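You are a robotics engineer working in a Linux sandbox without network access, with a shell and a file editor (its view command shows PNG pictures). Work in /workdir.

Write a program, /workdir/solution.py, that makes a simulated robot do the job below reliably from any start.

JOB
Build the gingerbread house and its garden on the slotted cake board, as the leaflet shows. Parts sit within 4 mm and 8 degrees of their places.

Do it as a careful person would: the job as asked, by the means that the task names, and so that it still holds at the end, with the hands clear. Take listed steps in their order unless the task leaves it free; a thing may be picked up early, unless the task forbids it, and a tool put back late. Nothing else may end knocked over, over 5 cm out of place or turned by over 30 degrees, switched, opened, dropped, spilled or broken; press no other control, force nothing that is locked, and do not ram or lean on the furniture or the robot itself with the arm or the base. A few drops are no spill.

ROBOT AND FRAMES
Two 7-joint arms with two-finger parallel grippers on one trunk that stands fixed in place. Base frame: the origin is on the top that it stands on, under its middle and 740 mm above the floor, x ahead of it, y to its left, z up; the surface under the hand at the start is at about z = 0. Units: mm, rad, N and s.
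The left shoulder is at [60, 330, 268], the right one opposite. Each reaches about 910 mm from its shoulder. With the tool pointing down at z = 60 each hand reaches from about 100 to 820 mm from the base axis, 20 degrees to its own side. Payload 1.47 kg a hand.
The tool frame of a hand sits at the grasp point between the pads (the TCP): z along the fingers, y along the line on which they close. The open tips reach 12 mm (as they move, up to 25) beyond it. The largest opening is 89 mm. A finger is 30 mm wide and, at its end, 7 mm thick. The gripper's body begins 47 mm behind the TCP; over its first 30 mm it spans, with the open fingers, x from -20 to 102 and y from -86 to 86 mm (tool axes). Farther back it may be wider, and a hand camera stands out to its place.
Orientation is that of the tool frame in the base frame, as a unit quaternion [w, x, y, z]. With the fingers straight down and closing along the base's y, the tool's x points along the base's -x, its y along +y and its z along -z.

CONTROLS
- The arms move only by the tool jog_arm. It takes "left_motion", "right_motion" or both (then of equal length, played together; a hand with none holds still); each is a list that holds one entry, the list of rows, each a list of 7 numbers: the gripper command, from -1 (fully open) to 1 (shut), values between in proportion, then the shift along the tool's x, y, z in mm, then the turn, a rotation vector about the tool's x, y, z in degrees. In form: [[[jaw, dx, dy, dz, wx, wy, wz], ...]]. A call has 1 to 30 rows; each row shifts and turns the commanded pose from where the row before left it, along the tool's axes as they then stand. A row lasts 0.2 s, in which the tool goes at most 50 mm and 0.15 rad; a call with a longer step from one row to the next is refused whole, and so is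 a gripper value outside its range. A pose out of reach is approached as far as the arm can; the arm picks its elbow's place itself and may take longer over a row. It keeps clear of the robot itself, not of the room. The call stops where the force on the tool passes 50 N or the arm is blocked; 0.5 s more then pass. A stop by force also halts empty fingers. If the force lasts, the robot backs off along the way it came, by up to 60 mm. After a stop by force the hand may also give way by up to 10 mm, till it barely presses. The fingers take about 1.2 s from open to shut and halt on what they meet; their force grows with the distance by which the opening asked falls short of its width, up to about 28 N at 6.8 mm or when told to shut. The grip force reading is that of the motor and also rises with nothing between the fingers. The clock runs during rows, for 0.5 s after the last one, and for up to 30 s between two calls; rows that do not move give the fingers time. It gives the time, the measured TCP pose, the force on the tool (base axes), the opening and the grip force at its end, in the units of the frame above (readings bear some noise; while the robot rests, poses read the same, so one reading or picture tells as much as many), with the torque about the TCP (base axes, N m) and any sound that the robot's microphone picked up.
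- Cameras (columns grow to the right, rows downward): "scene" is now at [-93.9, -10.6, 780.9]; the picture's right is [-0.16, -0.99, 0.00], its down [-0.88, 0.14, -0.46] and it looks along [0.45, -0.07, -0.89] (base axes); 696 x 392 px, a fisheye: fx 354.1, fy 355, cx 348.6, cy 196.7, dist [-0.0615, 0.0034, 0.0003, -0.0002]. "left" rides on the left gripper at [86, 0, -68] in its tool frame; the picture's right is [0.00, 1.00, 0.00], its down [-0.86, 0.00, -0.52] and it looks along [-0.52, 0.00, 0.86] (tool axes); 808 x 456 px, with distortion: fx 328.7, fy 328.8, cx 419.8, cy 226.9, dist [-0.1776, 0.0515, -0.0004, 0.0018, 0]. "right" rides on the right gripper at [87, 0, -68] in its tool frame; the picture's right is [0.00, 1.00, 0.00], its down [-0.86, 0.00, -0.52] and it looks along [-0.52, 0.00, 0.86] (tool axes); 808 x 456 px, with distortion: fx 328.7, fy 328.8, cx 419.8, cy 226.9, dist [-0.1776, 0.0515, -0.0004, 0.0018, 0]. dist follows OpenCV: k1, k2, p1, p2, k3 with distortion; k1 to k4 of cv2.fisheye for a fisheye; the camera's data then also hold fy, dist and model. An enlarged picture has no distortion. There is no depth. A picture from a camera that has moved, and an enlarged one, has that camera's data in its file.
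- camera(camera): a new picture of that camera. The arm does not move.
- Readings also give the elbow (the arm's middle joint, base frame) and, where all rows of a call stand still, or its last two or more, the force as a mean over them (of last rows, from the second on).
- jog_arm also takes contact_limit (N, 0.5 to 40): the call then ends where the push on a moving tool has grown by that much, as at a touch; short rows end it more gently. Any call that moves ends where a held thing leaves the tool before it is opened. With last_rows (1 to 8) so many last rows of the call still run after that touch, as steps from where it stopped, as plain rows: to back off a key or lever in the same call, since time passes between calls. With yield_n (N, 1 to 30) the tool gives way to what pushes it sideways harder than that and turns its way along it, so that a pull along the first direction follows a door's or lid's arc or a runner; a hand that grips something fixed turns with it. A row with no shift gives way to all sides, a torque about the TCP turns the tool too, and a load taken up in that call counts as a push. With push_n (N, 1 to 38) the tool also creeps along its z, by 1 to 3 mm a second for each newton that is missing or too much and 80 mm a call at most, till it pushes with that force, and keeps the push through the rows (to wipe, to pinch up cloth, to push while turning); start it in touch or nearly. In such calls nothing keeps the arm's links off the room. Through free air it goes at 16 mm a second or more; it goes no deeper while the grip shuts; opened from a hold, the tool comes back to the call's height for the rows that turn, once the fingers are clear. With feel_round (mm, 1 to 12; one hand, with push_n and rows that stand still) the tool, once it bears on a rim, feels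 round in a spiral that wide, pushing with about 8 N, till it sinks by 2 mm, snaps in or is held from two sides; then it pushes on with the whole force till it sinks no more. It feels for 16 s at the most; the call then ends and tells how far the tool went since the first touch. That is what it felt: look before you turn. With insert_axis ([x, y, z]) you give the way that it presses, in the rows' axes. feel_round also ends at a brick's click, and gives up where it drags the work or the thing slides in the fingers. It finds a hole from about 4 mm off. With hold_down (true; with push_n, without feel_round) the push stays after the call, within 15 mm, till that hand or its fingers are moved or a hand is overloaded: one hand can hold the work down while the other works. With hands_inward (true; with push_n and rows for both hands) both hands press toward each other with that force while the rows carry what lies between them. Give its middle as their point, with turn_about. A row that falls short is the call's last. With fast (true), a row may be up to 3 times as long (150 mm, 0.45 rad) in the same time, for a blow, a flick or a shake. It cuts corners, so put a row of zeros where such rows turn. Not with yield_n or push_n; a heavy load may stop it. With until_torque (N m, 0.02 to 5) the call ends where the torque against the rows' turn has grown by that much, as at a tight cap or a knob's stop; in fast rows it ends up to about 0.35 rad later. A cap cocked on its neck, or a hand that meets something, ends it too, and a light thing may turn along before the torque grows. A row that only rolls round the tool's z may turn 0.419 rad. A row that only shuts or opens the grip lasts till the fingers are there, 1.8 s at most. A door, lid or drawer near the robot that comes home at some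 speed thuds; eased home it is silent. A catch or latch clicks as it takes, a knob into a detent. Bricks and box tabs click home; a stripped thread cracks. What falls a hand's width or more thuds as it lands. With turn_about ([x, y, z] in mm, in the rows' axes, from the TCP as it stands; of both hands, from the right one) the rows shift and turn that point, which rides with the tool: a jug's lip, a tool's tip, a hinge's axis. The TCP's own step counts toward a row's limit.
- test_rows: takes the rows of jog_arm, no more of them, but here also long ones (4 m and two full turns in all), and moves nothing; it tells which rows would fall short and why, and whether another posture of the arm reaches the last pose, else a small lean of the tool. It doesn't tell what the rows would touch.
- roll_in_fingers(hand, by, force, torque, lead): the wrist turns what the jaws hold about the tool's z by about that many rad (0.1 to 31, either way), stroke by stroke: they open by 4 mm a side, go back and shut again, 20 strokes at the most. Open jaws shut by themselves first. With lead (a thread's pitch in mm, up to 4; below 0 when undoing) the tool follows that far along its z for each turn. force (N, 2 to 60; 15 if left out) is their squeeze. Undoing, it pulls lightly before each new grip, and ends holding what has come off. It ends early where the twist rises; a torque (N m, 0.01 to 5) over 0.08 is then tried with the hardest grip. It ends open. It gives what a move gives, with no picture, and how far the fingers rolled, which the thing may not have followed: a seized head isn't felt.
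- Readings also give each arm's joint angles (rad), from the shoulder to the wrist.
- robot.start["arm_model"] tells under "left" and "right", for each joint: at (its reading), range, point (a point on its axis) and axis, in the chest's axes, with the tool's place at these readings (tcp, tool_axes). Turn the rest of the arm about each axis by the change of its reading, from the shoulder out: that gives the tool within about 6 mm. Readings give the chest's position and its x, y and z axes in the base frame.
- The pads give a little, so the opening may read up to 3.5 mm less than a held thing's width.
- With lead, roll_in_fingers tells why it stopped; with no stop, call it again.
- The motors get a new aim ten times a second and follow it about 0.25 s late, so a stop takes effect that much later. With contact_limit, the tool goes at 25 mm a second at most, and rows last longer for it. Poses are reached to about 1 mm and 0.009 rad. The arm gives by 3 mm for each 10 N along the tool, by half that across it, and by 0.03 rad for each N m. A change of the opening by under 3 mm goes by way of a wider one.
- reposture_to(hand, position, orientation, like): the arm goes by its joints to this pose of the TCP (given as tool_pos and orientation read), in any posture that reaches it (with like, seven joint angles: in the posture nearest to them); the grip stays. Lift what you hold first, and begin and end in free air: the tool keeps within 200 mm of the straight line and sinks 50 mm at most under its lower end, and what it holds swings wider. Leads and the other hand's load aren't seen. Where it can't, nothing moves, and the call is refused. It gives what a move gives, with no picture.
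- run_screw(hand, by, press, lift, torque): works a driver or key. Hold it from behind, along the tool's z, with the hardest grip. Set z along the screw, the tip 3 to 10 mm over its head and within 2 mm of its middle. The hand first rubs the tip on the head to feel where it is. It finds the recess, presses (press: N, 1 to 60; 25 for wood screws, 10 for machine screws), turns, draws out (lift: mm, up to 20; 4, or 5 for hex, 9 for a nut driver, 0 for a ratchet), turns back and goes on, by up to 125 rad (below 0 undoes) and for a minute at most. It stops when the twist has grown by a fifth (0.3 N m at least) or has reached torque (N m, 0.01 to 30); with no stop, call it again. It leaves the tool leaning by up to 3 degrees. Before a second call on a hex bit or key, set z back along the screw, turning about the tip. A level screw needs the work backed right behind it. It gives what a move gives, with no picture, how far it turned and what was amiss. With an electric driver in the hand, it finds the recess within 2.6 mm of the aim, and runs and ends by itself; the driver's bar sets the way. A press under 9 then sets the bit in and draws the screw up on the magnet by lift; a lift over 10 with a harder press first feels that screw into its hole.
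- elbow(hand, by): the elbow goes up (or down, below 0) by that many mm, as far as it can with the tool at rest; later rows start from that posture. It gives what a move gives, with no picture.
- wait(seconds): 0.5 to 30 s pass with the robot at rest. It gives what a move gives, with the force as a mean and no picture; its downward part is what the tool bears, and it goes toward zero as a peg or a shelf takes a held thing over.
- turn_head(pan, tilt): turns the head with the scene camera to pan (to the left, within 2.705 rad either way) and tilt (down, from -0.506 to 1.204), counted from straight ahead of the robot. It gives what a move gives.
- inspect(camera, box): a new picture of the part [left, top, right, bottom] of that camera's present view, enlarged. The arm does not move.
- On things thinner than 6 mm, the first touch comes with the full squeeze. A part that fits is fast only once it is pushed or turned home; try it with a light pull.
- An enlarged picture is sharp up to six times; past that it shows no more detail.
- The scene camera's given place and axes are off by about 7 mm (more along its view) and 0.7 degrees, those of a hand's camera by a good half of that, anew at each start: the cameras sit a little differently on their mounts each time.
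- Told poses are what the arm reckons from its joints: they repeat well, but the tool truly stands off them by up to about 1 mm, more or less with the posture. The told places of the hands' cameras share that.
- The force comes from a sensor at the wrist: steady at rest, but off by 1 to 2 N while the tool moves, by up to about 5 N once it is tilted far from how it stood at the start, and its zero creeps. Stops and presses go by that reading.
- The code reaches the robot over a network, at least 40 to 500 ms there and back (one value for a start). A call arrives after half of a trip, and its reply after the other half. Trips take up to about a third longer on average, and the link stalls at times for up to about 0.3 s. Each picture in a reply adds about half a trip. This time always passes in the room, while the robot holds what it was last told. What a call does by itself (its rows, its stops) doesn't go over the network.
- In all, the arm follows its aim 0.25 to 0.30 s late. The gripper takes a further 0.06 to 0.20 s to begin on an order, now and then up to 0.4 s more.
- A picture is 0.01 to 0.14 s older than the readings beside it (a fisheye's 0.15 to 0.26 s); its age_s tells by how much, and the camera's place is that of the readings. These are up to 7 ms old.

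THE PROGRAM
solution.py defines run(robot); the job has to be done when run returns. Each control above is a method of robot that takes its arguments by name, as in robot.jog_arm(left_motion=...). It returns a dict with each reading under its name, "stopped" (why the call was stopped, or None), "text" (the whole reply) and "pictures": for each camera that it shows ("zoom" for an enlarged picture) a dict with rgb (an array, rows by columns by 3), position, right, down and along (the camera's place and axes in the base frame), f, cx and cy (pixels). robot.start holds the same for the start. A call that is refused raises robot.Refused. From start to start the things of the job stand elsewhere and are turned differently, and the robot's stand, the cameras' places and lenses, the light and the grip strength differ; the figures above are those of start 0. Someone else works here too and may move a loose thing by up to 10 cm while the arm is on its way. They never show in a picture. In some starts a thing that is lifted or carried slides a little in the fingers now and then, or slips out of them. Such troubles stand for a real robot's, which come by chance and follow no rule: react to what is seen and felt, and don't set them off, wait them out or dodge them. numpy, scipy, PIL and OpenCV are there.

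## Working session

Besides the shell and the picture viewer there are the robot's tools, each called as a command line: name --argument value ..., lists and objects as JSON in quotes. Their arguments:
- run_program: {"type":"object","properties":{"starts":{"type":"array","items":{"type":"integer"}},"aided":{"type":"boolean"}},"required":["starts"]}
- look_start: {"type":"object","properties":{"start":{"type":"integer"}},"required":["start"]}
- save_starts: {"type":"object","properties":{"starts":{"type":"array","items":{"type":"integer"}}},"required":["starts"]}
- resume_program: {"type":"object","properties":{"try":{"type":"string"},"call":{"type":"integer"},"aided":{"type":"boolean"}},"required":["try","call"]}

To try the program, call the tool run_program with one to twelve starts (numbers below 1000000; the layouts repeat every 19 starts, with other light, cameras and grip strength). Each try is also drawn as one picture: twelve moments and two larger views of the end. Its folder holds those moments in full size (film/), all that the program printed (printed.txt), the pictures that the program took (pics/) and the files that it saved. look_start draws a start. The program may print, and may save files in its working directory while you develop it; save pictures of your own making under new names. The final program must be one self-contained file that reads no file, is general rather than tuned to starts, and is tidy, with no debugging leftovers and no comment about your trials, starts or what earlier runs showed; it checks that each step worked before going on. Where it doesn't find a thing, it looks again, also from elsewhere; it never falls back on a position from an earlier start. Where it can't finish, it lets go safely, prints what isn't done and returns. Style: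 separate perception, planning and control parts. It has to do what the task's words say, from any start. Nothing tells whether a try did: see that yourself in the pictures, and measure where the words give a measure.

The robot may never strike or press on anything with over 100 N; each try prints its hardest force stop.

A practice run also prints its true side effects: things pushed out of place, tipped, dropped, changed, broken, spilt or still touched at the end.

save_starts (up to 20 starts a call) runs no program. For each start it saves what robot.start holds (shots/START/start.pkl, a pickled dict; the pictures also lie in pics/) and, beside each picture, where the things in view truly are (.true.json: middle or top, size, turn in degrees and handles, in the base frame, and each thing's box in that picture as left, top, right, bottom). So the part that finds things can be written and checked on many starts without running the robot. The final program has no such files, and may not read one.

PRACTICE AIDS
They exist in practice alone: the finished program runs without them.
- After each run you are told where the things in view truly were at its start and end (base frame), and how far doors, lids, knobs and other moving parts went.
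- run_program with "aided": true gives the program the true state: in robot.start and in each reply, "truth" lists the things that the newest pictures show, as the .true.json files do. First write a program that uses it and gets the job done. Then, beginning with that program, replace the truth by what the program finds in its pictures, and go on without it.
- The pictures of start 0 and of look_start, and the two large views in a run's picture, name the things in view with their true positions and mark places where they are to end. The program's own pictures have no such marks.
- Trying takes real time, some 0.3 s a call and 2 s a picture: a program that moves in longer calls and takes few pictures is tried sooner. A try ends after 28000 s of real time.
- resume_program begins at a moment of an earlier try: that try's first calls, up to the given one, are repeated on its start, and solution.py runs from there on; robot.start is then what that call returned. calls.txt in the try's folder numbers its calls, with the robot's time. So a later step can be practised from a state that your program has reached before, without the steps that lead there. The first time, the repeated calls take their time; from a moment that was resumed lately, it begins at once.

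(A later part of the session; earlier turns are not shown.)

```bash
cd /workdir && cat src/c_edges.py src/d_find.py src/e_control.py dev.py
```

```text
# ============================================================================
# Perception: pictures, and models fitted to the edges in them
# ============================================================================

TRACKED_PAINTS = ("white", "brown", "red", "sugar", "tray", "green", "yellow", "purple")
EDGE_WEIGHT = 0.15  # neighbouring edge points share their errors


def camera_pose(picture):
    axes = np.array([picture["right"], picture["down"], picture["along"]], float).T
    return pose(picture["position"], Rotation.from_matrix(axes).as_rotvec(degrees=True))


class View:
    """A picture without distortion and the pose of its camera (right, down, along)."""

    def __init__(self, picture, camera=None):
        self.camera = camera
        self.told = camera_pose(picture)
        self.pose = self.told.copy()
        self.f, self.centre = float(picture["f"]), np.array([picture["cx"], picture["cy"]], float)
        rgb = np.ascontiguousarray(picture["rgb"], np.uint8)
        self.valid = np.ones(rgb.shape[:2], bool)
        if picture.get("dist") is not None:
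            rgb = self._straighten(rgb, picture)
        self.raw = rgb
        self.size = np.array(rgb.shape[1::-1])
        self.balance(np.ones(3))

    def balance(self, cast):
        self.rgb = cv2.GaussianBlur(self.raw.astype(np.float32), (3, 3), 0.6) / np.asarray(cast, np.float32)

    def _straighten(self, rgb, picture):
        lens = np.array([[self.f, 0, self.centre[0]], [0, picture.get("fy", self.f), self.centre[1]], [0, 0, 1]])
        margin = np.array([70, 30])
        self.centre = self.centre + margin
        ideal = np.array([[self.f, 0, self.centre[0]], [0, self.f, self.centre[1]], [0, 0, 1]])
        size = tuple(int(n) for n in np.array(rgb.shape[1::-1]) + 2 * margin)
        model = cv2.fisheye if picture.get("model") == "fisheye" else cv2
        u, v = model.initUndistortRectifyMap(lens, np.array(picture["dist"], float), np.eye(3), ideal, size,
                                             cv2.CV_32FC1)
        self.valid = (u > 1) & (v > 1) & (u < rgb.shape[1] - 2) & (v < rgb.shape[0] - 2)
        return cv2.remap(rgb, u, v, cv2.INTER_CUBIC)

    def pixels(self, local):
        """Pixels of points that are given in the camera's axes."""
        return self.f * local[..., :2] / np.maximum(local[..., 2:], 1.0) + self.centre

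    def project(self, points):
        return self.pixels(apply(inverse(self.pose), points))

    def scale(self, point):
        """Pixels per mm at a point."""
        return self.f / max(apply(inverse(self.pose), point)[2], 60.0)

    def rays(self, pixels):
        pixels = np.asarray(pixels, float)
        local = np.concatenate([(pixels - self.centre) / self.f, np.ones(pixels.shape[:-1] + (1,))], -1)
        return unit(local @ self.pose[:3, :3].T)

    def on_level(self, pixels, z):
        """Where the rays through pixels meet the level z."""
        rays, eye = self.rays(pixels), self.pose[:3, 3]
        return eye + rays * (z - eye[2]) / np.minimum(rays[..., 2:], -1e-3)

    def lookup(self, image, pixels, outside=0):
        """Values of an image of this view's size at the nearest pixels."""
        u, v = np.moveaxis(np.rint(pixels).astype(int), -1, 0)
        inside = (u >= 0) & (v >= 0) & (u < self.size[0]) & (v < self.size[1])
        return np.where(inside, image[np.clip(v, 0, self.size[1] - 1), np.clip(u, 0, self.size[0] - 1)], outside)

    def colours(self, pixels):
        where = [pixels[..., 1], pixels[..., 0]]
        return np.stack([map_coordinates(self.rgb[..., k], where, order=1, mode="nearest") for k in range(3)], -1)


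def ramp(value, low, high):
    return np.clip((value - low) / (high - low), 0, 1)


def likeness(rgb, paint):
    """How much colours look like a paint, from 0 to 1."""
    r, g, b = np.moveaxis(np.log(np.maximum(rgb, 0) + 6), -1, 0)
    if paint == "blue":
        return ramp(b - r, 0.15, 0.4)
    if paint == "white":
        return ramp(b - r, 0.38, 0.1) * ramp(b - r, -0.5, -0.3) * ramp(g, 3.8, 4.3)
    if paint == "brown":
        return ramp(r - g, 0.3, 0.46) * ramp(r - g, 1.2, 0.9) * ramp(g - b, 0.1, 0.3)
    if paint == "red":
        return ramp(r - g, 0.8, 1.15)
    if paint == "sugar":
        return np.maximum(ramp(g, 4.95, 5.25) * ramp(r - b, 0.45, 0.3), ramp(r - g, 0.2, 0.4) * ramp(g - b, 0.3, 0.15))
    if paint == "tray":
        return ramp(np.abs(r - b), 0.4, 0.2) * ramp(g, 5.4, 5.15)
    if paint == "black":
        return ramp(np.maximum(r, b), 4.4, 4.0)
    raise ValueError(paint)


def clipped(polygon, near=8.0):
    """The part of a polygon, in camera axes, that lies ahead of the lens."""
    out = []
    for a, b in zip(polygon, np.roll(polygon, -1, 0)):
        if a[2] >= near:
            out.append(a)
        if (a[2] >= near) != (b[2] >= near):
            out.append(a + (b - a) * (near - a[2]) / (b[2] - a[2]))
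    return np.array(out)


class Drawing:
    """What a view should show of some bodies: the solid and its depth at each pixel."""

    def __init__(self, view, bodies):
        self.view, self.bodies = view, bodies
        self.solids = [(None, None)] + [(body, solid) for body in bodies for solid in body.solids]
        self.index = np.zeros(view.size[::-1], np.int16)
        self.nearness = np.zeros(view.size[::-1], np.float32)
        self.paints = np.array(["table"] + [solid.paint for _, solid in self.solids[1:]])
        to_camera = inverse(view.pose)
        for number, (body, solid) in enumerate(self.solids[1:], 1):
            self._draw(number, solid, to_camera @ body.pose)

    def _draw(self, number, solid, T):
        view, corners = self.view, apply(T, solid.vertices)
        pixels, ahead = view.pixels(corners), corners[:, 2] > 8
        if not ahead.any() or ahead.all() and ((pixels.max(0) < 0).any() or (pixels.min(0) > view.size).any()):
            return
        normals = solid.normals @ T[:3, :3].T
        offsets = solid.offsets + normals @ T[:3, 3]
        for k in np.flatnonzero(offsets < -1e-3):
            face = solid.faces[k]
            if not ahead[face].any():
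                continue
            outline = pixels[face] if ahead[face].all() else view.pixels(clipped(corners[face]))
            low = np.maximum(np.floor(outline.min(0)), 0).astype(int)
            high = np.minimum(np.ceil(outline.max(0)) + 1, view.size).astype(int)
            if (high <= low).any():
                continue
            mask = np.zeros((high - low)[::-1], np.uint8)
            cv2.fillPoly(mask, [np.rint((outline - low) * 16).astype(np.int32)], 1, shift=4)
            a, b, c = (normals[k] / offsets[k]).tolist()
            x, y = (np.arange(low[i], high[i], dtype=np.float32) - float(view.centre[i]) for i in (0, 1))
            nearness = np.minimum(a / view.f * x + (b / view.f * y + c)[:, None], 1 / max(corners[face, 2].min(), 8))
            window = np.s_[low[1]:high[1], low[0]:high[0]]
            front = (mask > 0) & (nearness > self.nearness[window])
            self.nearness[window][front] = nearness[front]
            self.index[window][front] = number

    def mask(self, body=None, paint=None):
        chosen = [b is not None and (body is None or b is body) and paint in (None, s.paint) for b, s in self.solids]
        return np.array(chosen)[self.index]

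    def outline(self, body):
        """Per solid: visible outline points (body's axes), their pixels and outward normals."""
        view = self.view
        T = inverse(view.pose) @ body.pose
        eye = inverse(T)[:3, 3]
        for number, (owner, solid) in enumerate(self.solids):
            if owner is not body or solid.paint not in TRACKED_PAINTS:
                continue
            sight = solid.points - eye
            rim = (sight * solid.side_a).sum(1) * (sight * solid.side_b).sum(1) < 0
            rim &= np.abs((unit(sight) * solid.tangents).sum(1)) < 0.97
            a, b = solid.side_a[rim], solid.side_b[rim]
            outward = unit(np.cross(sight[rim], solid.tangents[rim]))
            outward *= np.sign((outward * (a + b)).sum(1, keepdims=True))
            points = solid.points[rim] + solid.rounding * (outward - (a + b) / (1 + (a * b).sum(1, keepdims=True)))
            local = apply(T, points)
            pixels, normals = view.pixels(local), unit((outward @ T[:3, :3].T)[:, :2])
            gap = (2.0 + 0.4 * solid.rounding * view.f / np.maximum(local[:, 2:], 8)) * normals
            inner, outer = pixels - 1.2 * normals, pixels + gap
            seen = (local[:, 2] > 10) & (view.lookup(self.index, inner) == number)
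            seen &= self.paints[view.lookup(self.index, outer)] != solid.paint
            for side, slack in ((inner, 12), (outer, 3)):
                seen &= view.lookup(self.nearness, side) * (local[:, 2] - slack) < 1
                seen &= view.lookup(view.valid, side) > 0
            for shift in (-4, 4):
                seen &= self.paints[view.lookup(self.index, pixels + shift * normals)] != "black"
            if seen.any():
                yield solid, points[seen], pixels[seen], normals[seen]


class Edges:
    """Outline points of a body, matched to where their paint ends in a view within reach mm."""

    def __init__(self, drawing, body, reach):
        self.view, self.body = drawing.view, body
        scale = self.view.scale(body.middle)
        self.noise = np.hypot(0.4, 0.2 * scale)
        self.expected = 0
        found = [(np.zeros((0, 3)), np.zeros((0, 2)), np.zeros((0, 2)))]
        for solid, points, pixels, normals in drawing.outline(body):
            offsets, good = self._search(solid.paint, pixels, normals, max(2.0, reach * scale))
            self.expected += len(points)
            found.append((points[good], (pixels + offsets[:, None] * normals)[good], normals[good]))
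        self.points, self.pixels, self.normals = (np.vstack(column) for column in zip(*found))

    def _search(self, paint, pixels, normals, reach):
        half = 5
        steps = np.arange(-int(2 * reach) - half, int(2 * reach) + half + 1) / 2
        places = pixels[:, None] + steps[:, None] * normals[:, None]
        profile = self.view.colours(places)
        like = likeness(profile, paint)
        count = len(steps) - 2 * half
        drop = (like[:, 1:count + 1] + like[:, 2:count + 2] - like[:, -count - 1:-1] - like[:, -count:]) / 2
        change = np.linalg.norm(profile[:, half - 1:-half - 1] - profile[:, half + 1:1 - half], axis=2)
        merit = drop + 0.5 * change / (change + 20) - 0.25 * np.abs(steps[half:-half]) / reach
        best, rows = merit.argmax(1), np.arange(len(pixels))
        window = profile[rows[:, None], best[:, None] + np.arange(2 * half + 1)]
        contrast = window[:, 1:3].mean(1) - window[:, -3:-1].mean(1)
        slope = np.maximum(-(np.diff(window, axis=1) * contrast[:, None]).sum(2), 0) ** 2 + 1e-9
        fine = (slope * (np.arange(2 * half) - half + 0.5) / 2).sum(1) / slope.sum(1)
        good = (drop[rows, best] > 0.35) & (self.view.lookup(self.view.valid, places[rows, best + 2 * half]) > 0)
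        return steps[half + best] + fine, good

    def misses(self):
        """How far the model's points now lie from their edges, in units of the noise."""
        pixels = self.view.pixels(apply(inverse(self.view.pose) @ self.body.pose, self.points))
        return ((pixels - self.pixels) * self.normals).sum(1) / self.noise


def agreement(edges):
    """The share of the expected outline that was found where the model has it."""
    return sum((np.abs(e.misses()) < 2.5).sum() for e in edges) / max(sum(e.expected for e in edges), 12)


def fit(place, spread, views, targets, scenery, reaches, x=None):
    """Finds the parameters for place(), which sets poses, that lay the targets' outlines on the pictures' edges.

    Each parameter is held toward zero by its expected spread. Gives the last edge matches.
    """
    spread = np.asarray(spread, float)
    x = np.zeros(len(spread)) if x is None else x / spread

    def misses(z):
        place(z * spread)
        return np.concatenate([e.misses() for e in edges])

    for reach in reaches:
        place(x * spread)
        drawings = [Drawing(view, targets + scenery(view)) for view in views]
        edges = [Edges(drawing, body, reach) for drawing in drawings for body in targets]
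        now = misses(x)
        slopes = np.array([misses(x + step) - now for step in 1e-3 * np.eye(len(x))]).T / 1e-3
        for tolerance in np.geomspace(max(1.5, 2 * reach), 1.5, 6):
            weighted = slopes * (EDGE_WEIGHT / (1 + (now / tolerance) ** 2))[:, None]
            x = x - np.linalg.solve(weighted.T @ slopes + np.eye(len(x)), weighted.T @ now + x)
            now = misses(x)
    return edges


# ============================================================================
# Perception: finding things
# ============================================================================

MAP_STEP = 3.0


def top_map(view, z, centre, size, score):
    """score(colours) over a patch of the level z, 0 where it is out of view; rows run along x."""
    x, y = (c + np.arange(-s / 2, s / 2, MAP_STEP) for c, s in zip(centre, size))
    grid = np.stack(np.meshgrid(x, y, [z], indexing="ij"), -1)[:, :, 0]
    pixels = view.project(grid)
    return (score(view.colours(pixels)) * view.lookup(view.valid, pixels)).astype(np.float32), grid


def match_pattern(field, grid, pattern, radius, yaws):
    """The pose at which pattern(x, y) fits a top map best, and how well, up to 1."""
    n = int(radius / MAP_STEP)
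    x, y = np.meshgrid(*[np.arange(-n, n + 1) * MAP_STEP] * 2, indexing="ij")
    field, best = np.pad(field, n), (-1.0, None)
    for yaw in yaws:
        c, s = np.cos(np.radians(yaw)), np.sin(np.radians(yaw))
        template = pattern(c * x + s * y, c * y - s * x).astype(np.float32)
        scores = cv2.matchTemplate(field, template, cv2.TM_CCORR) / np.abs(template).sum()
        i, j = np.unravel_index(scores.argmax(), scores.shape)
        if scores[i, j] > best[0]:
            best = scores[i, j], flat(*grid[i, j, :2], 0, yaw)
    return best[1], best[0]


def plate_pattern(x, y, length, width, border):
    """+1 on a rectangle, -1 on a border around it."""
    beyond = np.maximum(np.abs(x) - length / 2, np.abs(y) - width / 2)
    return np.where(beyond < 0, 1.0, np.where(beyond < border, -1.0, 0.0))


def find_board(view):
    """The board's rough pose, or None."""
    def pattern(x, y):
        return plate_pattern(x, y, 230, 280, 15) * np.where((np.abs(x + 50) < 54) & (np.abs(y) < 60), -1, 1)

    field, grid = top_map(view, BOARD_TOP, (520, 0), (760, 1000), lambda rgb: 2 * likeness(rgb, "blue") - 1)
    found, score = match_pattern(field, grid, pattern, 205, np.arange(-45, 46, 3))
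    return found if score > 0.45 else None


def find_tray(view, near):
    """The rough pose of the tray that lies nearest to a place, or None."""
    def score(rgb):
        return 2 * np.maximum(likeness(rgb, "tray"), likeness(rgb, "brown")) - 1

    def pattern(x, y):
        plate = plate_pattern(x, y, 300, 240, 14)
        return np.where(plate < 0, 3 * plate, plate)

    field, grid = top_map(view, 8, near[:2], (600, 540), score)
    found, score = match_pattern(field, grid, pattern, 215, np.arange(-30, 31, 2))
    return found if score > 0.35 else None


def colour_cast(view, board):
    """A camera's gains, from the white of the board."""
    drawing = Drawing(view, [board])
    floor = cv2.erode(drawing.mask(paint="white").astype(np.uint8), np.ones((7, 7), np.uint8)) & view.valid
    white = np.median(view.raw[floor > 0], 0) if floor.sum() > 50 else ICING
    gains = white / ICING
    return gains / gains[1]


ICING = np.array([229.0, 221.0, 204.0])


def shift_bodies(bodies, pivot, axes):
    """place() for fit(): moves bodies together by the chosen twist components about a pivot."""
    held = [inverse(pivot) @ body.pose for body in bodies]

    def place(x):
        twist = np.zeros(6)
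        twist[list(axes)] = x
        for body, relative in zip(bodies, held):
            body.pose = pivot @ pose(twist[:3], twist[3:]) @ relative
    return place


def shift_view(view):
    """place() for fit(): moves a view's camera."""
    rest = view.pose.copy()

    def place(x):
        view.pose = rest @ pose(x[:3], x[3:])
    return place


# ============================================================================
# Control: the two arms
# ============================================================================

FULL_OPENING = 88.9
POINTING_DOWN = pose(turn=(0, 180, 0))


def tool_pose(xyz, yaw, pitch=0.0):
    """Tool pose with the fingers down; at yaw 180 the hand's camera is on the side away from the robot."""
    return flat(*xyz, yaw) @ POINTING_DOWN @ pose(turn=(0, pitch, 0))


class Arm:
    """One arm. It keeps the pose that it was last told (aim) and the newest readings."""

    def __init__(self, robot, side, readings):
        self.robot, self.side, self.readings = robot, side, readings
        self.sign = 1 if side == "left" else -1
        self.aim, self.jaw = self.tool, -1.0

    def reading(self, name):
        return self.readings[f"{self.side}_{name}"]

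    @property
    def tool(self):
        w, x, y, z = self.reading("orientation")
        return pose(self.reading("tool_pos"), Rotation.from_quat([x, y, z, w]).as_rotvec(degrees=True))

    @property
    def opening(self):
        return self.reading("width")

    @property
    def force(self):
        return np.array(self.reading("contact_force"), float)

    def lean_and_yaw(self, T):
        """A tool pose's lean (rotation vector) and its yaw within the wrist's range."""
        axis = np.cross([0, 0, -1], T[:3, 2])
        lean = unit(axis) * np.degrees(np.arctan2(np.linalg.norm(axis), -T[2, 2]))
        middle = 155 * self.sign
        return lean, middle + wrap(yaw_of(pose(turn=-lean) @ T @ POINTING_DOWN) - middle)

    def rows(self, goals, step=45.0, swing=8.0):
        """Rows that lead from the aim through the goals in straight lines."""
        rows, here = [], self.aim
        for goal in goals:
            a, b = (np.hstack([T[:3, 3], *self.lean_and_yaw(T)]) for T in (here, goal))
            way = b - a
            count = int(np.ceil(max(np.linalg.norm(way[:3]) / step, np.linalg.norm(way[3:]) / swing, 1)))
            for k in range(1, count + 1):
                at = a + way * k / count
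                there = pose(at[:3], at[3:6]) @ flat(yaw=at[6]) @ POINTING_DOWN
                rows.append([self.jaw] + twist_of(inverse(here) @ there).tolist())
                here = there
        return rows

    def play(self, rows, **options):
        """Sends rows; gives the reason if they were stopped."""
        for first in range(0, len(rows), 30):
            reply = self.robot.jog_arm(**{f"{self.side}_motion": [rows[first:first + 30]]}, **options)
            self.readings.update(reply)
            if reply["stopped"]:
                self.aim = self.tool
                return reply["stopped"]
        return None

    def move(self, *goals, step=45.0, swing=8.0, **options):
        rows = self.rows(goals, step, swing)
        self.aim = goals[-1]
        return self.play(rows, **options)

    def open_to(self, width):
        self.jaw = float(np.clip(1 - 2 * width / FULL_OPENING, -1, 1))
        return self.play([[self.jaw] + [0.0] * 6])
import glob
for f in sorted(glob.glob('/workdir/src/*.py')): exec(compile(open(f).read(),f,'exec'))
import pickle,tools,json,time
np.set_printoptions(precision=2,suppress=True,linewidth=200)
def overlay(view,bodies,name=None,paints=('white','blue','brown','red','sugar','tray','wood'),s=1,crop=None):
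    dr=Drawing(view,bodies);im=cv2.resize(view.raw,None,fx=s,fy=s,interpolation=cv2.INTER_CUBIC)
    for b in bodies:
        for so,P,px,n in dr.outline(b):
            for p in px: cv2.circle(im,tuple(np.rint(((p+.5)*s-.5)*16).astype(int)),12,(255,0,255) if so.paint!='brown' else (0,255,255),-1,cv2.LINE_AA,4)
    if crop is not None: im=im[int(crop[1]*s):int(crop[3]*s),int(crop[0]*s):int(crop[2]*s)]
    if name: tools.save(name,im)
    return im
def sheet(ims,name,W=1600):
    rows=[];cur=[]
    for im in ims:
        if cur and sum(i.shape[1] for i in cur)+im.shape[1]>W: rows.append(cur);cur=[]
        cur.append(im)
    rows.append(cur);out=[]
    for r in rows:
        h=max(i.shape[0] for i in r);out.append(np.hstack([np.pad(i,((0,h-i.shape[0]),(0,0),(0,0))) for i in r]))
    W=max(o.shape[1] for o in out)
    tools.save(name,np.vstack([np.pad(o,((0,0),(0,W-o.shape[1]),(0,0))) for o in out]))
```

```bash
cd /workdir && cat t1.py tools.py explib.py && cat solution.py && ls runs runs/008_start0 && cat exp2.py
```

```text
from dev import *
import sys
BS=board_shape();TS={s:tray_shape(s) for s in ('left','right')}
stats={}
for s in range(19):
    d=pickle.load(open(f'shots/{s}/start.pkl','rb'))
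    T={t['name']:t for c in ['scene','left','right'] for t in json.load(open(f'shots/{s}/pics/000_{c}.true.json'))['things']}
    tb=T['slotted cake board'];o=f"{s} L{d['left_tool_pos']} R{d['right_tool_pos']} {d['left_orientation']}" if s in(12,) else f'{s}'
    for cam in ['scene','left','right']:
        v=View(d['pictures'][cam],cam);P=find_board(v)
        if P is None: o+=f' | {cam} none';continue
        B=Body(BS,P);o+=f" | {cam} {(P[:2,3]-tb['centre'][:2]).round()} {yaw_of(P)+90-tb['yaw']:.0f}"
        if cam=='scene': continue
        es=fit(shift_bodies([B],P,(0,1,5)),[10,10,4],[v],[B],lambda v:[],(6,3))
        es=fit(shift_view(v),[4,4,4,.5,.5,.5],[v],[B],lambda v:[],(3,1.5));cast=colour_cast(v,B)
        o+=f' a{agreement(es):.2f}'
        sg=1 if cam=='left' else -1
        Q=find_tray(v,apply(B.pose,[0,sg*300,0]))
        if Q is None: o+=' notray';continue
        tray=Body(TS[cam],Q);parts=[Body(SHAPES[k],Q@place_on_tray(k,x,y),k) for k,x,y,_ in TRAY_CONTENTS[cam]]
        es=fit(shift_bodies([tray]+parts,Q,(0,1,5)),[10,10,4],[v],[tray]+parts,lambda v:[B],(8,4,2))
        p=parts[1];o+=f" T{(p.middle-T['gingerbread '+p.name]['centre'])[:2].round()} a{agreement(es):.2f}"
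        dr=Drawing(v,[B,tray]+parts,);raw=v.rgb
        rec={'cast':cast}
        for paint in ['white','blue','brown','tray','wood','red','sugar','table']:
            if paint=='table':
                g=apply(B.pose,[[-135-a,b,0] for a in range(0,20,2) for b in range(-130,130,3)]);c=v.colours(v.project(g))
            else: c=raw[(cv2.erode(dr.mask(paint=paint).astype(np.uint8),np.ones((3,3),np.uint8))&v.valid)>0]
            rec[paint]=c
        stats[s,cam]=rec
    print(o)
pickle.dump(stats,open('v/stats.pkl','wb'))
print([(s,pickle.load(open(f'shots/{s}/start.pkl','rb'))['left_tool_pos'],pickle.load(open(f'shots/{s}/start.pkl','rb'))['right_tool_pos']) for s in range(19)])
from explib import *
import glob,os
def views(run):
    out=[]
    for f in sorted(glob.glob(f'runs/{run}/pics/*.png')):
        if not os.path.exists(f[:-4]+'.json'): continue
        p=loadpic(f);p['name']=os.path.basename(f)[:-4]
        if 'zoom' in p['name']: out[-1]['zooms'].append(p)
        else: p['zooms']=[];out.append(p)
    return out
def mosaic(v,f=1100,flip=True):
    zs=v['zooms'];xs=[];ys=[]
    for z in zs:
        h,w=z['rgb'].shape[:2]
        xs+=[(0-z['cx'])/z['f'],(w-z['cx'])/z['f']];ys+=[(0-z['cy'])/z['f'],(h-z['cy'])/z['f']]
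    W=int((max(xs)-min(xs))*f);H=int((max(ys)-min(ys))*f);cx=-min(xs)*f;cy=-min(ys)*f
    im=np.zeros((H,W,3),np.uint8)
    for z in zs:
        s=f/z['f'];M=np.array([[s,0,cx-s*z['cx']],[0,s,cy-s*z['cy']]])
        a=cv2.warpAffine(z['rgb'],M,(W,H),flags=cv2.INTER_CUBIC);m=cv2.warpAffine(np.ones(z['rgb'].shape[:2],np.float32),M,(W,H))>0.999
        im[m]=a[m]
    z=zs[0];p=dict(position=z['position'],right=np.array(z['right']),down=np.array(z['down']),along=z['along'],f=f,cx=cx,cy=cy,rgb=im)
    if flip: p.update(right=-p['right'],down=-p['down'],cx=W-1-cx,cy=H-1-cy,rgb=im[::-1,::-1].copy())
    return p
def save(n,rgb): cv2.imwrite(f'v/{n}.png',rgb[:,:,::-1])
import numpy as np, cv2, pickle, json
from scipy.spatial.transform import Rotation as Rot
R0=np.diag([-1.,1,-1])
def Rz(a): return Rot.from_euler('z',a,degrees=True).as_matrix()
def Ry(a): return Rot.from_euler('y',a,degrees=True).as_matrix()
def Rx(a): return Rot.from_euler('x',a,degrees=True).as_matrix()
def q2R(q): return Rot.from_quat([q[1],q[2],q[3],q[0]]).as_matrix()
def down(yaw,pitch=0): return Rz(yaw)@R0@Ry(pitch)
class Arm:
    def __init__(s,robot,side):
        s.r=robot;s.side=side;s.last=robot.start
        s.p=np.array(robot.start[side+'_tool_pos'],float);s.R=q2R(robot.start[side+'_orientation']);s.jaw=-1
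    def rows(s,wps,step=45,rstep=8):
        rows=[];p,R=s.p.copy(),s.R.copy()
        for (P,Q) in wps:
            P=np.array(P,float)
            rv=Rot.from_matrix(R.T@Q).as_rotvec(degrees=True)
            n=int(max(1,np.ceil(np.linalg.norm(P-p)/step),np.ceil(np.linalg.norm(rv)/rstep)))
            d=(P-p)/n
            for i in range(n):
                rows.append([s.jaw]+list(R.T@d)+list(rv/n))
                R=R@Rot.from_rotvec(rv/n,degrees=True).as_matrix();p=p+d
        return [[float(x) for x in r] for r in rows],p,R
    def go(s,wps,step=45,**kw):
        rows,p,R=s.rows(wps,step)
        for i in range(0,len(rows),30):
            s.last=s.r.jog_arm(**{s.side+'_motion':[rows[i:i+30]]},**kw)
            if s.last['stopped']: print('STOPPED',s.last['stopped']);break
        s.p,s.R=p,R
        mp=np.array(s.last[s.side+'_tool_pos']);mR=q2R(s.last[s.side+'_orientation'])
        print(s.side,'at',mp,'err',np.round(mp-p,1),np.round(Rot.from_matrix(R.T@mR).as_rotvec(degrees=True),2),'t',s.last['time'],s.last[s.side+'_joint angles'],'F',s.last[s.side+'_contact_force'],list(s.last['pictures']))
        if s.last['stopped']: s.p,s.R=mp,mR
        return s.last
def camR(p): return np.array([p['right'],p['down'],p['along']],float)
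def proj(p,X):
    X=np.atleast_2d(np.array(X,float));c=(X-np.array(p['position']))@camR(p).T
    x,y=c[:,0]/c[:,2],c[:,1]/c[:,2]
    if p.get('model')=='radial':
        k1,k2,p1,p2,k3=p['dist'];r2=x*x+y*y;g=1+k1*r2+k2*r2**2+k3*r2**3
        x,y=x*g+2*p1*x*y+p2*(r2+2*x*x),y*g+p1*(r2+2*y*y)+2*p2*x*y
    elif p.get('model')=='fisheye':
        k=p['dist'];r=np.hypot(x,y)+1e-12;t=np.arctan(r);td=t*(1+k[0]*t**2+k[1]*t**4+k[2]*t**6+k[3]*t**8);x,y=x*td/r,y*td/r
    return np.stack([p['f']*x+p['cx'],p.get('fy',p['f'])*y+p['cy']],1)
def ray(p,uv):
    uv=np.atleast_2d(np.array(uv,float))
    K=np.array([[p['f'],0,p['cx']],[0,p.get('fy',p['f']),p['cy']],[0,0,1]])
    if p.get('model')=='radial': n=cv2.undistortPointsIter(uv[:,None],K,np.array(p['dist'],float),None,None,(3,50,1e-9))[:,0]
    elif p.get('model')=='fisheye': n=cv2.fisheye.undistortPoints(uv[:,None],K,np.array(p['dist'],float))[:,0]
    else: n=(uv-[p['cx'],p['cy']])/p['f']
    d=np.c_[n,np.ones(len(n))]@camR(p)
    return d/np.linalg.norm(d,axis=1,keepdims=True)
def onz(p,uv,z):
    d=ray(p,uv);o=np.array(p['position']);return o+d*((z-o[2])/d[:,2])[:,None]
def loadpic(f):
    f=f[:-4] if f.endswith('.png') else f
    p=json.load(open(f+'.json'));p['rgb']=cv2.imread(f+'.png')[:,:,::-1].copy();return p
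CAM=np.array([86.5,0,-68.])
def campose(target,dist,yaw,elev):
    """tool pose whose camera looks at target from dist, elev deg above horizon"""
    R=down(yaw,elev-58.9)
    along=R@np.array([-0.5165,0,0.8563])
    c=np.array(target,float)-dist*along
    return c-R@CAM,R
import numpy as np, cv2, pickle, json
from scipy.spatial.transform import Rotation as Rot
R0=np.diag([-1.,1,-1])
def Rz(a): return Rot.from_euler('z',a,degrees=True).as_matrix()
def Ry(a): return Rot.from_euler('y',a,degrees=True).as_matrix()
def Rx(a): return Rot.from_euler('x',a,degrees=True).as_matrix()
def q2R(q): return Rot.from_quat([q[1],q[2],q[3],q[0]]).as_matrix()
def down(yaw,pitch=0): return Rz(yaw)@R0@Ry(pitch)
class Arm:
    def __init__(s,robot,side):
        s.r=robot;s.side=side;s.last=robot.start
        s.p=np.array(robot.start[side+'_tool_pos'],float);s.R=q2R(robot.start[side+'_orientation']);s.jaw=-1
    def rows(s,wps,step=45,rstep=8):
        rows=[];p,R=s.p.copy(),s.R.copy()
        for (P,Q) in wps:
            P=np.array(P,float)
            rv=Rot.from_matrix(R.T@Q).as_rotvec(degrees=True)
            n=int(max(1,np.ceil(np.linalg.norm(P-p)/step),np.ceil(np.linalg.norm(rv)/rstep)))
            d=(P-p)/n
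            for i in range(n):
                rows.append([s.jaw]+list(R.T@d)+list(rv/n))
                R=R@Rot.from_rotvec(rv/n,degrees=True).as_matrix();p=p+d
        return [[float(x) for x in r] for r in rows],p,R
    def go(s,wps,step=45,**kw):
        rows,p,R=s.rows(wps,step)
        for i in range(0,len(rows),30):
            s.last=s.r.jog_arm(**{s.side+'_motion':[rows[i:i+30]]},**kw)
            if s.last['stopped']: print('STOPPED',s.last['stopped']);break
        s.p,s.R=p,R
        mp=np.array(s.last[s.side+'_tool_pos']);mR=q2R(s.last[s.side+'_orientation'])
        print(s.side,'at',mp,'err',np.round(mp-p,1),np.round(Rot.from_matrix(R.T@mR).as_rotvec(degrees=True),2),'t',s.last['time'],s.last[s.side+'_joint angles'],'F',s.last[s.side+'_contact_force'],list(s.last['pictures']))
        if s.last['stopped']: s.p,s.R=mp,mR
        return s.last
def camR(p): return np.array([p['right'],p['down'],p['along']],float)
def proj(p,X):
    X=np.atleast_2d(np.array(X,float));c=(X-np.array(p['position']))@camR(p).T
    x,y=c[:,0]/c[:,2],c[:,1]/c[:,2]
    if p.get('model')=='radial':
        k1,k2,p1,p2,k3=p['dist'];r2=x*x+y*y;g=1+k1*r2+k2*r2**2+k3*r2**3
        x,y=x*g+2*p1*x*y+p2*(r2+2*x*x),y*g+p1*(r2+2*y*y)+2*p2*x*y
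    elif p.get('model')=='fisheye':
        k=p['dist'];r=np.hypot(x,y)+1e-12;t=np.arctan(r);td=t*(1+k[0]*t**2+k[1]*t**4+k[2]*t**6+k[3]*t**8);x,y=x*td/r,y*td/r
    return np.stack([p['f']*x+p['cx'],p.get('fy',p['f'])*y+p['cy']],1)
def ray(p,uv):
    uv=np.atleast_2d(np.array(uv,float))
    K=np.array([[p['f'],0,p['cx']],[0,p.get('fy',p['f']),p['cy']],[0,0,1]])
    if p.get('model')=='radial': n=cv2.undistortPointsIter(uv[:,None],K,np.array(p['dist'],float),None,None,(3,50,1e-9))[:,0]
    elif p.get('model')=='fisheye': n=cv2.fisheye.undistortPoints(uv[:,None],K,np.array(p['dist'],float))[:,0]
    else: n=(uv-[p['cx'],p['cy']])/p['f']
    d=np.c_[n,np.ones(len(n))]@camR(p)
    return d/np.linalg.norm(d,axis=1,keepdims=True)
def onz(p,uv,z):
    d=ray(p,uv);o=np.array(p['position']);return o+d*((z-o[2])/d[:,2])[:,None]
def loadpic(f):
    f=f[:-4] if f.endswith('.png') else f
    p=json.load(open(f+'.json'));p['rgb']=cv2.imread(f+'.png')[:,:,::-1].copy();return p
CAM=np.array([86.5,0,-68.])
def campose(target,dist,yaw,elev):
    """tool pose whose camera looks at target from dist, elev deg above horizon"""
    R=down(yaw,elev-58.9)
    along=R@np.array([-0.5165,0,0.8563])
    c=np.array(target,float)-dist*along
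    return c-R@CAM,R
import cv2
import numpy as np
from scipy.ndimage import map_coordinates
from scipy.spatial.transform import Rotation

# ============================================================================
# Geometry: poses are 4 x 4 matrices, lengths mm, angles degrees
# ============================================================================


def pose(xyz=(0, 0, 0), turn=(0, 0, 0)):
    """Pose from a place and a rotation vector."""
    T = np.eye(4)
    T[:3, :3] = Rotation.from_rotvec(np.asarray(turn, float), degrees=True).as_matrix()
    T[:3, 3] = xyz
    return T


def flat(x=0, y=0, z=0, yaw=0):
    """Pose that is turned about z only."""
    return pose((x, y, z), (0, 0, yaw))


def inverse(T):
    out = np.eye(4)
    out[:3, :3] = T[:3, :3].T
    out[:3, 3] = -T[:3, :3].T @ T[:3, 3]
    return out


def moved(T, shift):
    """T shifted along the base's axes."""
    return pose(shift) @ T


def apply(T, points):
    return np.asarray(points, float) @ T[:3, :3].T + T[:3, 3]


def turn_of(T):
    return Rotation.from_matrix(T[:3, :3]).as_rotvec(degrees=True)


def twist_of(T):
    """The six numbers that pose() makes T from."""
    return np.r_[T[:3, 3], turn_of(T)]


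def yaw_of(T):
    return np.degrees(np.arctan2(T[1, 0], T[0, 0]))


def wrap(angle, period=360.0):
    return (angle + period / 2) % period - period / 2


def unit(v):
    v = np.asarray(v, float)
    return v / (np.linalg.norm(v, axis=-1, keepdims=True) + 1e-12)


class Solid:
    """A closed polyhedron of one paint, with sample points along its edges."""

    def __init__(self, vertices, faces, paint, rounding=0.0, spacing=2.0):
        self.vertices = np.asarray(vertices, float)
        self.paint, self.rounding = paint, rounding
        areas = np.array([np.cross(self.vertices[f], np.roll(self.vertices[f], -1, 0)).sum(0) for f in faces])
        if sum(a @ self.vertices[f[0]] for a, f in zip(areas, faces)) < 0:
            faces, areas = [f[::-1] for f in faces], -areas
        self.faces, self.normals = faces, unit(areas)
        self.offsets = np.array([n @ self.vertices[f[0]] for n, f in zip(self.normals, faces)])
        owner = {(a, b): k for k, f in enumerate(faces) for a, b in zip(f, f[1:] + f[:1])}
        samples = []
        for (a, b), k in owner.items():
            if a < b and self.normals[k] @ self.normals[owner[b, a]] < 0.9999:
                start, span = self.vertices[a], self.vertices[b] - self.vertices[a]
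                count = max(1, int(np.linalg.norm(span) / spacing))
                samples += [(start + span * (i + 0.5) / count, unit(span), self.normals[k], self.normals[owner[b, a]])
                            for i in range(count)]
        self.points, self.tangents, self.side_a, self.side_b = np.array(samples).transpose(1, 0, 2)


def loft(loops, paint, closed=False, at=np.eye(4), **options):
    """Solid through loops of equally many points; closed joins the last to the first."""
    n, count = len(loops[0]), len(loops)
    faces = [[k * n + i, k * n + (i + 1) % n, (k + 1) % count * n + (i + 1) % n, (k + 1) % count * n + i]
             for k in range(count if closed else count - 1) for i in range(n)]
    if not closed:
        faces += [list(range(n))[::-1], list(range((count - 1) * n, count * n))]
    return Solid(apply(at, np.vstack(loops)), faces, paint, **options)


def rectangle(length, width, z):
    return [(sx * length / 2, sy * width / 2, z) for sx, sy in ((1, 1), (-1, 1), (-1, -1), (1, -1))]


def circle(radius, z, count=24):
    return [(radius * np.cos(a), radius * np.sin(a), z) for a in np.arange(count) * 2 * np.pi / count]


def block(length, width, low, high, paint, **options):
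    return loft([rectangle(length, width, low), rectangle(length, width, high)], paint, **options)


def lathe(profile, paint, **options):
    return loft([circle(radius, z) for radius, z in profile], paint, **options)


class Body:
    """Solids that move together, with their pose in the base frame."""

    def __init__(self, solids, at=np.eye(4), name=""):
        self.solids, self.pose, self.name = solids, at.copy(), name

    def at(self, T):
        return Body(self.solids, T, self.name)


# ============================================================================
# Control: the two arms
# ============================================================================

FULL_OPENING = 88.9
POINTING_DOWN = pose(turn=(0, 180, 0))


def tool_pose(xyz, yaw, pitch=0.0):
    """Tool pose with the fingers down; at yaw 180 the hand's camera is on the side away from the robot."""
    return flat(*xyz, yaw) @ POINTING_DOWN @ pose(turn=(0, pitch, 0))


class Arm:
    """One arm. It keeps the pose that it was last told (aim) and the newest readings."""

    def __init__(self, robot, side, readings):
        self.robot, self.side, self.readings = robot, side, readings
        self.sign = 1 if side == "left" else -1
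        self.aim, self.jaw = self.tool, -1.0

    def reading(self, name):
        return self.readings[f"{self.side}_{name}"]

    @property
    def tool(self):
        w, x, y, z = self.reading("orientation")
        return pose(self.reading("tool_pos"), Rotation.from_quat([x, y, z, w]).as_rotvec(degrees=True))

    @property
    def opening(self):
        return self.reading("width")

    @property
    def force(self):
        return np.array(self.reading("contact_force"), float)

    def lean_and_yaw(self, T):
        """A tool pose's lean (rotation vector) and its yaw within the wrist's range."""
        axis = np.cross([0, 0, -1], T[:3, 2])
        lean = unit(axis) * np.degrees(np.arctan2(np.linalg.norm(axis), -T[2, 2]))
        middle = 155 * self.sign
        return lean, middle + wrap(yaw_of(pose(turn=-lean) @ T @ POINTING_DOWN) - middle)

    def rows(self, goals, step=45.0, swing=8.0):
        """Rows that lead from the aim through the goals in straight lines."""
        rows, here = [], self.aim
        for goal in goals:
            a, b = (np.hstack([T[:3, 3], *self.lean_and_yaw(T)]) for T in (here, goal))
            way = b - a
            count = int(np.ceil(max(np.linalg.norm(way[:3]) / step, np.linalg.norm(way[3:]) / swing, 1)))
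            for k in range(1, count + 1):
                at = a + way * k / count
                there = pose(at[:3], at[3:6]) @ flat(yaw=at[6]) @ POINTING_DOWN
                rows.append([self.jaw] + twist_of(inverse(here) @ there).tolist())
                here = there
        return rows

    def play(self, rows, **options):
        """Sends rows; gives the reason if they were stopped."""
        for first in range(0, len(rows), 30):
            reply = self.robot.jog_arm(**{f"{self.side}_motion": [rows[first:first + 30]]}, **options)
            self.readings.update(reply)
            if reply["stopped"]:
                self.aim = self.tool
                return reply["stopped"]
        return None

    def move(self, *goals, step=45.0, swing=8.0, **options):
        rows = self.rows(goals, step, swing)
        self.aim = goals[-1]
        return self.play(rows, **options)

    def open_to(self, width):
        self.jaw = float(np.clip(1 - 2 * width / FULL_OPENING, -1, 1))
        return self.play([[self.jaw] + [0.0] * 6])
def run(robot):
    rd=dict(robot.start);L=Arm(robot,'left',rd)
    T={t['name']:t for t in robot.start['truth']}
    print([t['name'] for t in robot.start['truth'] if 'ginger' not in t['name']], list(robot.start.keys())[-4:], T['gingerbread door'])
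    d=T['gingerbread door'];xy=d['centre'][:2];yaw=d['yaw']
    L.jaw=0.4
    L.move(tool_pose([*xy,220],yaw),tool_pose([*xy,100],yaw),tool_pose([*xy,61],yaw),step=40)
    for w in [5.5,4.5,3.5,2.5,1.5,0.5,0]:
        L.open_to(w);print(w,L.opening,L.reading('grip_force'),L.force,rd['time'],[l for l in rd['text'].split('\n') if 'sound' in l or 'hear' in l])
        L.open_to(20)
runs:
002_start1
003_start0
004_start0
005_start0
006_start0
007_start0
008_start0
009_start0
009_start2
009_start3

runs/008_start0:
calls.txt
film
film.png
pics
printed.txt
solution.py
def log(a,tag):
    print(tag,'t',a.readings['time'],'err',np.round(twist_of(a.tool@inverse(a.aim))[3:],2),np.round(a.tool[:3,3]-a.aim[:3,3],1),'z',round(a.tool[2,3],1),'F',a.force,'w',a.opening,a.reading('grip_force'),a.readings['stopped'])
def zoom_at(robot,side,pic,pts,pad=6):
    uv=proj(pic,pts);lo=uv.min(0)-pad;hi=uv.max(0)+pad
    robot.inspect(camera=side,box=[int(max(lo[0],0)),int(max(lo[1],0)),int(min(hi[0],807)),int(min(hi[1],455))])
def boxpts(c,s): return [[c[0]+a*s[0]/2,c[1]+b*s[1]/2,c[2]+d*s[2]/2] for a in(-1,1) for b in(-1,1) for d in (-1,1)]
def cam(t,d,y,e):
    p,R=campose(t,d,y,e);T=np.eye(4);T[:3,:3]=R;T[:3,3]=p;return T
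def run(robot):
    rd=dict(robot.start);L=Arm(robot,'left',rd);R=Arm(robot,'right',rd)
    BP=flat(496.1,48.2,0,3.5)
    def job(a,o,name,xy,h,w,yaw,slot,syaw,obs,grip=26,seat=12):
        zt=4+h-grip+24
        a.jaw=0.4
        a.move(tool_pose([*xy,220],yaw),tool_pose([*xy,zt+60],yaw));log(a,name+' above')
        robot.camera(camera=a.side)
        a.move(tool_pose([*xy,zt],yaw),step=20);log(a,'down')
        a.open_to(0);log(a,'grip')
        a.move(tool_pose([*xy,zt+15],yaw),step=8);log(a,'lift')
        S=[500,0,zt+130]
        a.move(tool_pose([*xy,zt+130],yaw),tool_pose(S,180*a.sign));log(a,'show')
        print('SHOW',name,a.tool.tolist(),zt-4)
        p=robot.camera(camera=o.side)['pictures'][o.side]
        zoom_at(robot,o.side,p,boxpts([500,0,134+h/2],[w+10,10,h+10]))
        robot.camera(camera=a.side)
        c=apply(BP,[*slot,0]);zs=zt-4+seat
        a.move(tool_pose([c[0],c[1],zt+130],syaw+3.5),tool_pose([c[0],c[1],zs+(70 if 'wall' in name or 'top' in name else 18)],syaw+3.5));log(a,'hover')
        for i in range(2):
            g=a.aim.copy();e=g[:3,3]-a.tool[:3,3];a.move(moved(g,e));a.aim=g;log(a,'corr')
        print(a.move(tool_pose([c[0],c[1],zs-4],syaw+3.5),step=4,contact_limit=4));log(a,f'seat {zs}')
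        print(a.readings['text'][-300:] if 'window' in name else '')
        a.open_to(22);log(a,'open')
        a.move(moved(a.aim,[0,0,40]),moved(a.aim,[0,0,140]),step=25)
    L.move(tool_pose([500,300,300],90),cam([500,0,180],300,270,25))
    job(R,L,'window',(390,-235),105,155,-90,(-96.5,0),-90,0,grip=32)
    job(R,L,'doorg',(435,-235),105,155,-90,(-3.5,0),-90,0,grip=32)
    job(R,L,'wall',(480,-179),60,85,-90,(-50,51.5),-180,0)
    job(R,L,'wall',(480,-291),60,85,-90,(-50,-51.5),-180,0)
    L.move(tool_pose([500,350,300],180))
    R.move(tool_pose([500,-300,300],-200),cam([500,0,160],300,-270,25))
    job(L,R,'heart',(525,405),45,40,90,(43,-70),90,0,grip=20)
    job(L,R,'door',(525,305),48,27,90,(26,25),205,0,grip=15)
    job(L,R,'foot',(435,305),62,54,90,(20,108),270,0)
    job(L,R,'top',(390,305),78,54,90,(20,108),180,0,seat=25)
    job(L,R,'fence',(480,301),37,70,90,(96,94),90,0,grip=18)
```

View /workdir/start0/pics/000_scene.png

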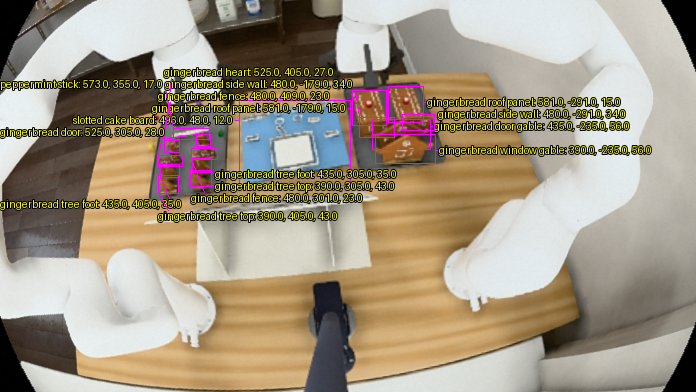

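```bash
cd /workdir && ls runs/008_start0/pics | grep png | tr '\n' ' '; ls runs/00[3-7]_start0/pics | grep png | tr '\n' ' '; ls v | tr '\n' ' '; cat shots/0/pics/000_scene.true.json | head -c 1500
```

```text
000_left.png 000_right.png 000_scene.png 006_right.png 012_left.png 013_zoom.png 014_right.png 024_right.png 030_left.png 031_zoom.png 033_right.png 043_right.png 049_left.png 051_zoom.png 052_right.png 062_right.png 068_left.png 069_zoom.png 070_right.png 083_left.png 089_right.png 090_zoom.png 091_left.png 101_left.png 107_right.png 108_zoom.png 109_left.png 118_left.png 124_right.png 125_zoom.png 126_left.png 136_left.png 141_right.png 142_zoom.png 143_left.png 153_left.png 158_right.png 159_zoom.png 160_left.png 000_left.png 000_right.png 000_scene.png 004_left.png 006_left.png 007_zoom.png 008_zoom.png 009_zoom.png 010_zoom.png 011_zoom.png 012_zoom.png 013_zoom.png 014_zoom.png 015_zoom.png 000_left.png 000_right.png 000_scene.png 005_left.png 005_left.png 006_zoom.png 007_zoom.png 008_zoom.png 009_zoom.png 010_zoom.png 011_zoom.png 012_zoom.png 013_zoom.png 014_zoom.png 015_zoom.png 016_zoom.png 017_zoom.png 000_left.png 000_right.png 000_scene.png 005_left.png 006_zoom.png 007_zoom.png 008_zoom.png 009_zoom.png 010_zoom.png 011_zoom.png 013_left.png 014_zoom.png 016_zoom.png 017_zoom.png 018_zoom.png 019_zoom.png 020_zoom.png 023_left.png 024_zoom.png 025_zoom.png 026_zoom.png 027_zoom.png 028_zoom.png 029_zoom.png 032_left.png 033_zoom.png 034_zoom.png 035_zoom.png 036_zoom.png 037_zoom.png 038_zoom.png 040_left.png 041_zoom.png 042_zoom.png 044_zoom.png 045_zoom.png 046_zoom.png 047_zoom.png 049_left.png 050_zoom.png 051_zoom.png 052_zoom.png 053_zoom.png 054_zoom.png 055_zoom.png 058_left.png 059_zoom.png 060_zoom.png 061_zoom.png 062_zoom.png 063_zoom.png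 064_zoom.png 068_right.png 069_zoom.png 070_zoom.png 071_zoom.png 072_zoom.png 073_zoom.png 074_zoom.png 076_right.png 077_zoom.png 078_zoom.png 079_zoom.png 080_zoom.png 081_zoom.png 082_zoom.png 085_right.png 086_zoom.png 087_zoom.png 088_zoom.png 089_zoom.png 090_zoom.png 091_zoom.png 000_left.png 000_right.png 000_scene.png 003_right.png 005_zoom.png 007_right.png 008_zoom.png 011_right.png 012_zoom.png 014_right.png 015_zoom.png 024_left.png 025_zoom.png 026_right.png 028_left.png 029_zoom.png 030_right.png 033_left.png 034_zoom.png 035_right.png 037_left.png 038_zoom.png 039_right.png 041_left.png 042_zoom.png 044_right.png 046_left.png 047_zoom.png cal0.pkl cal1.pkl cal2.pkl cal3.pkl g.pkl leaf0.png leaf1.png lefts.png m0.png m1.png m2.png m3.png m4.png m5.png m6.png m7.png m8.png m9.png ms.pkl ov.png scenes0.png scenes10.png stats.pkl {"time_s": 0.0, "things": [{"name": "slotted cake board", "centre": [496.0, 48.0, 12.0], "size": [280.0, 230.0, 23.0], "yaw": 93.0, "tilt": 0, "foot_top_z": [0.0, 23.0], "box": [239, 100, 350, 185]}, {"name": "gingerbread door gable", "centre": [435.0, -235.0, 56.0], "size": [155.0, 7.0, 105.0], "yaw": 90.0, "tilt": 0, "foot_top_z": [4.0, 109.0], "box": [372, 119, 430, 149]}, {"name": "gingerbread window gable", "centre": [390.0, -235.0, 56.0], "size": [155.0, 7.0, 105.0], "yaw": 90.0, "tilt": 0, "foot_top_z": [4.0, 109.0], "box": [375, 134, 435, 163]}, {"name": "gingerbread side wall", "centre": [480.0, -291.0, 34.0], "size": [85.0, 7.0, 60.0], "yaw": 90.0, "tilt": 0, "foot_top_z": [4.0, 65.0], "box": [402, 114, 434, 130]}, {"name": "gingerbread roof panel", "centre": [581.0, -291.0, 15.0], "size": [82.0, 124.0, 21.0], "yaw": 90.0, "tilt": 0, "foot_top_z": [4.0, 25.0], "box": [388, 86, 423, 122]}, {"name": "gingerbread tree foot",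 "centre": [435.0, 305.0, 35.0], "size": [54.0, 7.0, 62.0], "yaw": 90.0, "tilt": 0, "foot_top_z": [4.0, 66.0], "box": [192, 158, 211, 172]}, {"name": "gingerbread tree top", "centre": [390.0, 305.0, 43.0], "size": [54.0, 7.0, 78.0], "yaw": 90.0, "tilt": 0, "foot_top_z": [4.0, 82.0], "box": [190, 170, 211, 186]}, {"name": "gingerbread fence", "centre": [480.0, 301.0, 23.0], "size": [70.0, 7.0, 37.0], "yaw": 90.0, "tilt": 0, "foot_top_z": [4.0, 41.0], "box": [191, 148, 217, 159]}, {"name": "gingerbread side wall", "centre": [480.0, -179.0, 34.0], "siz
```

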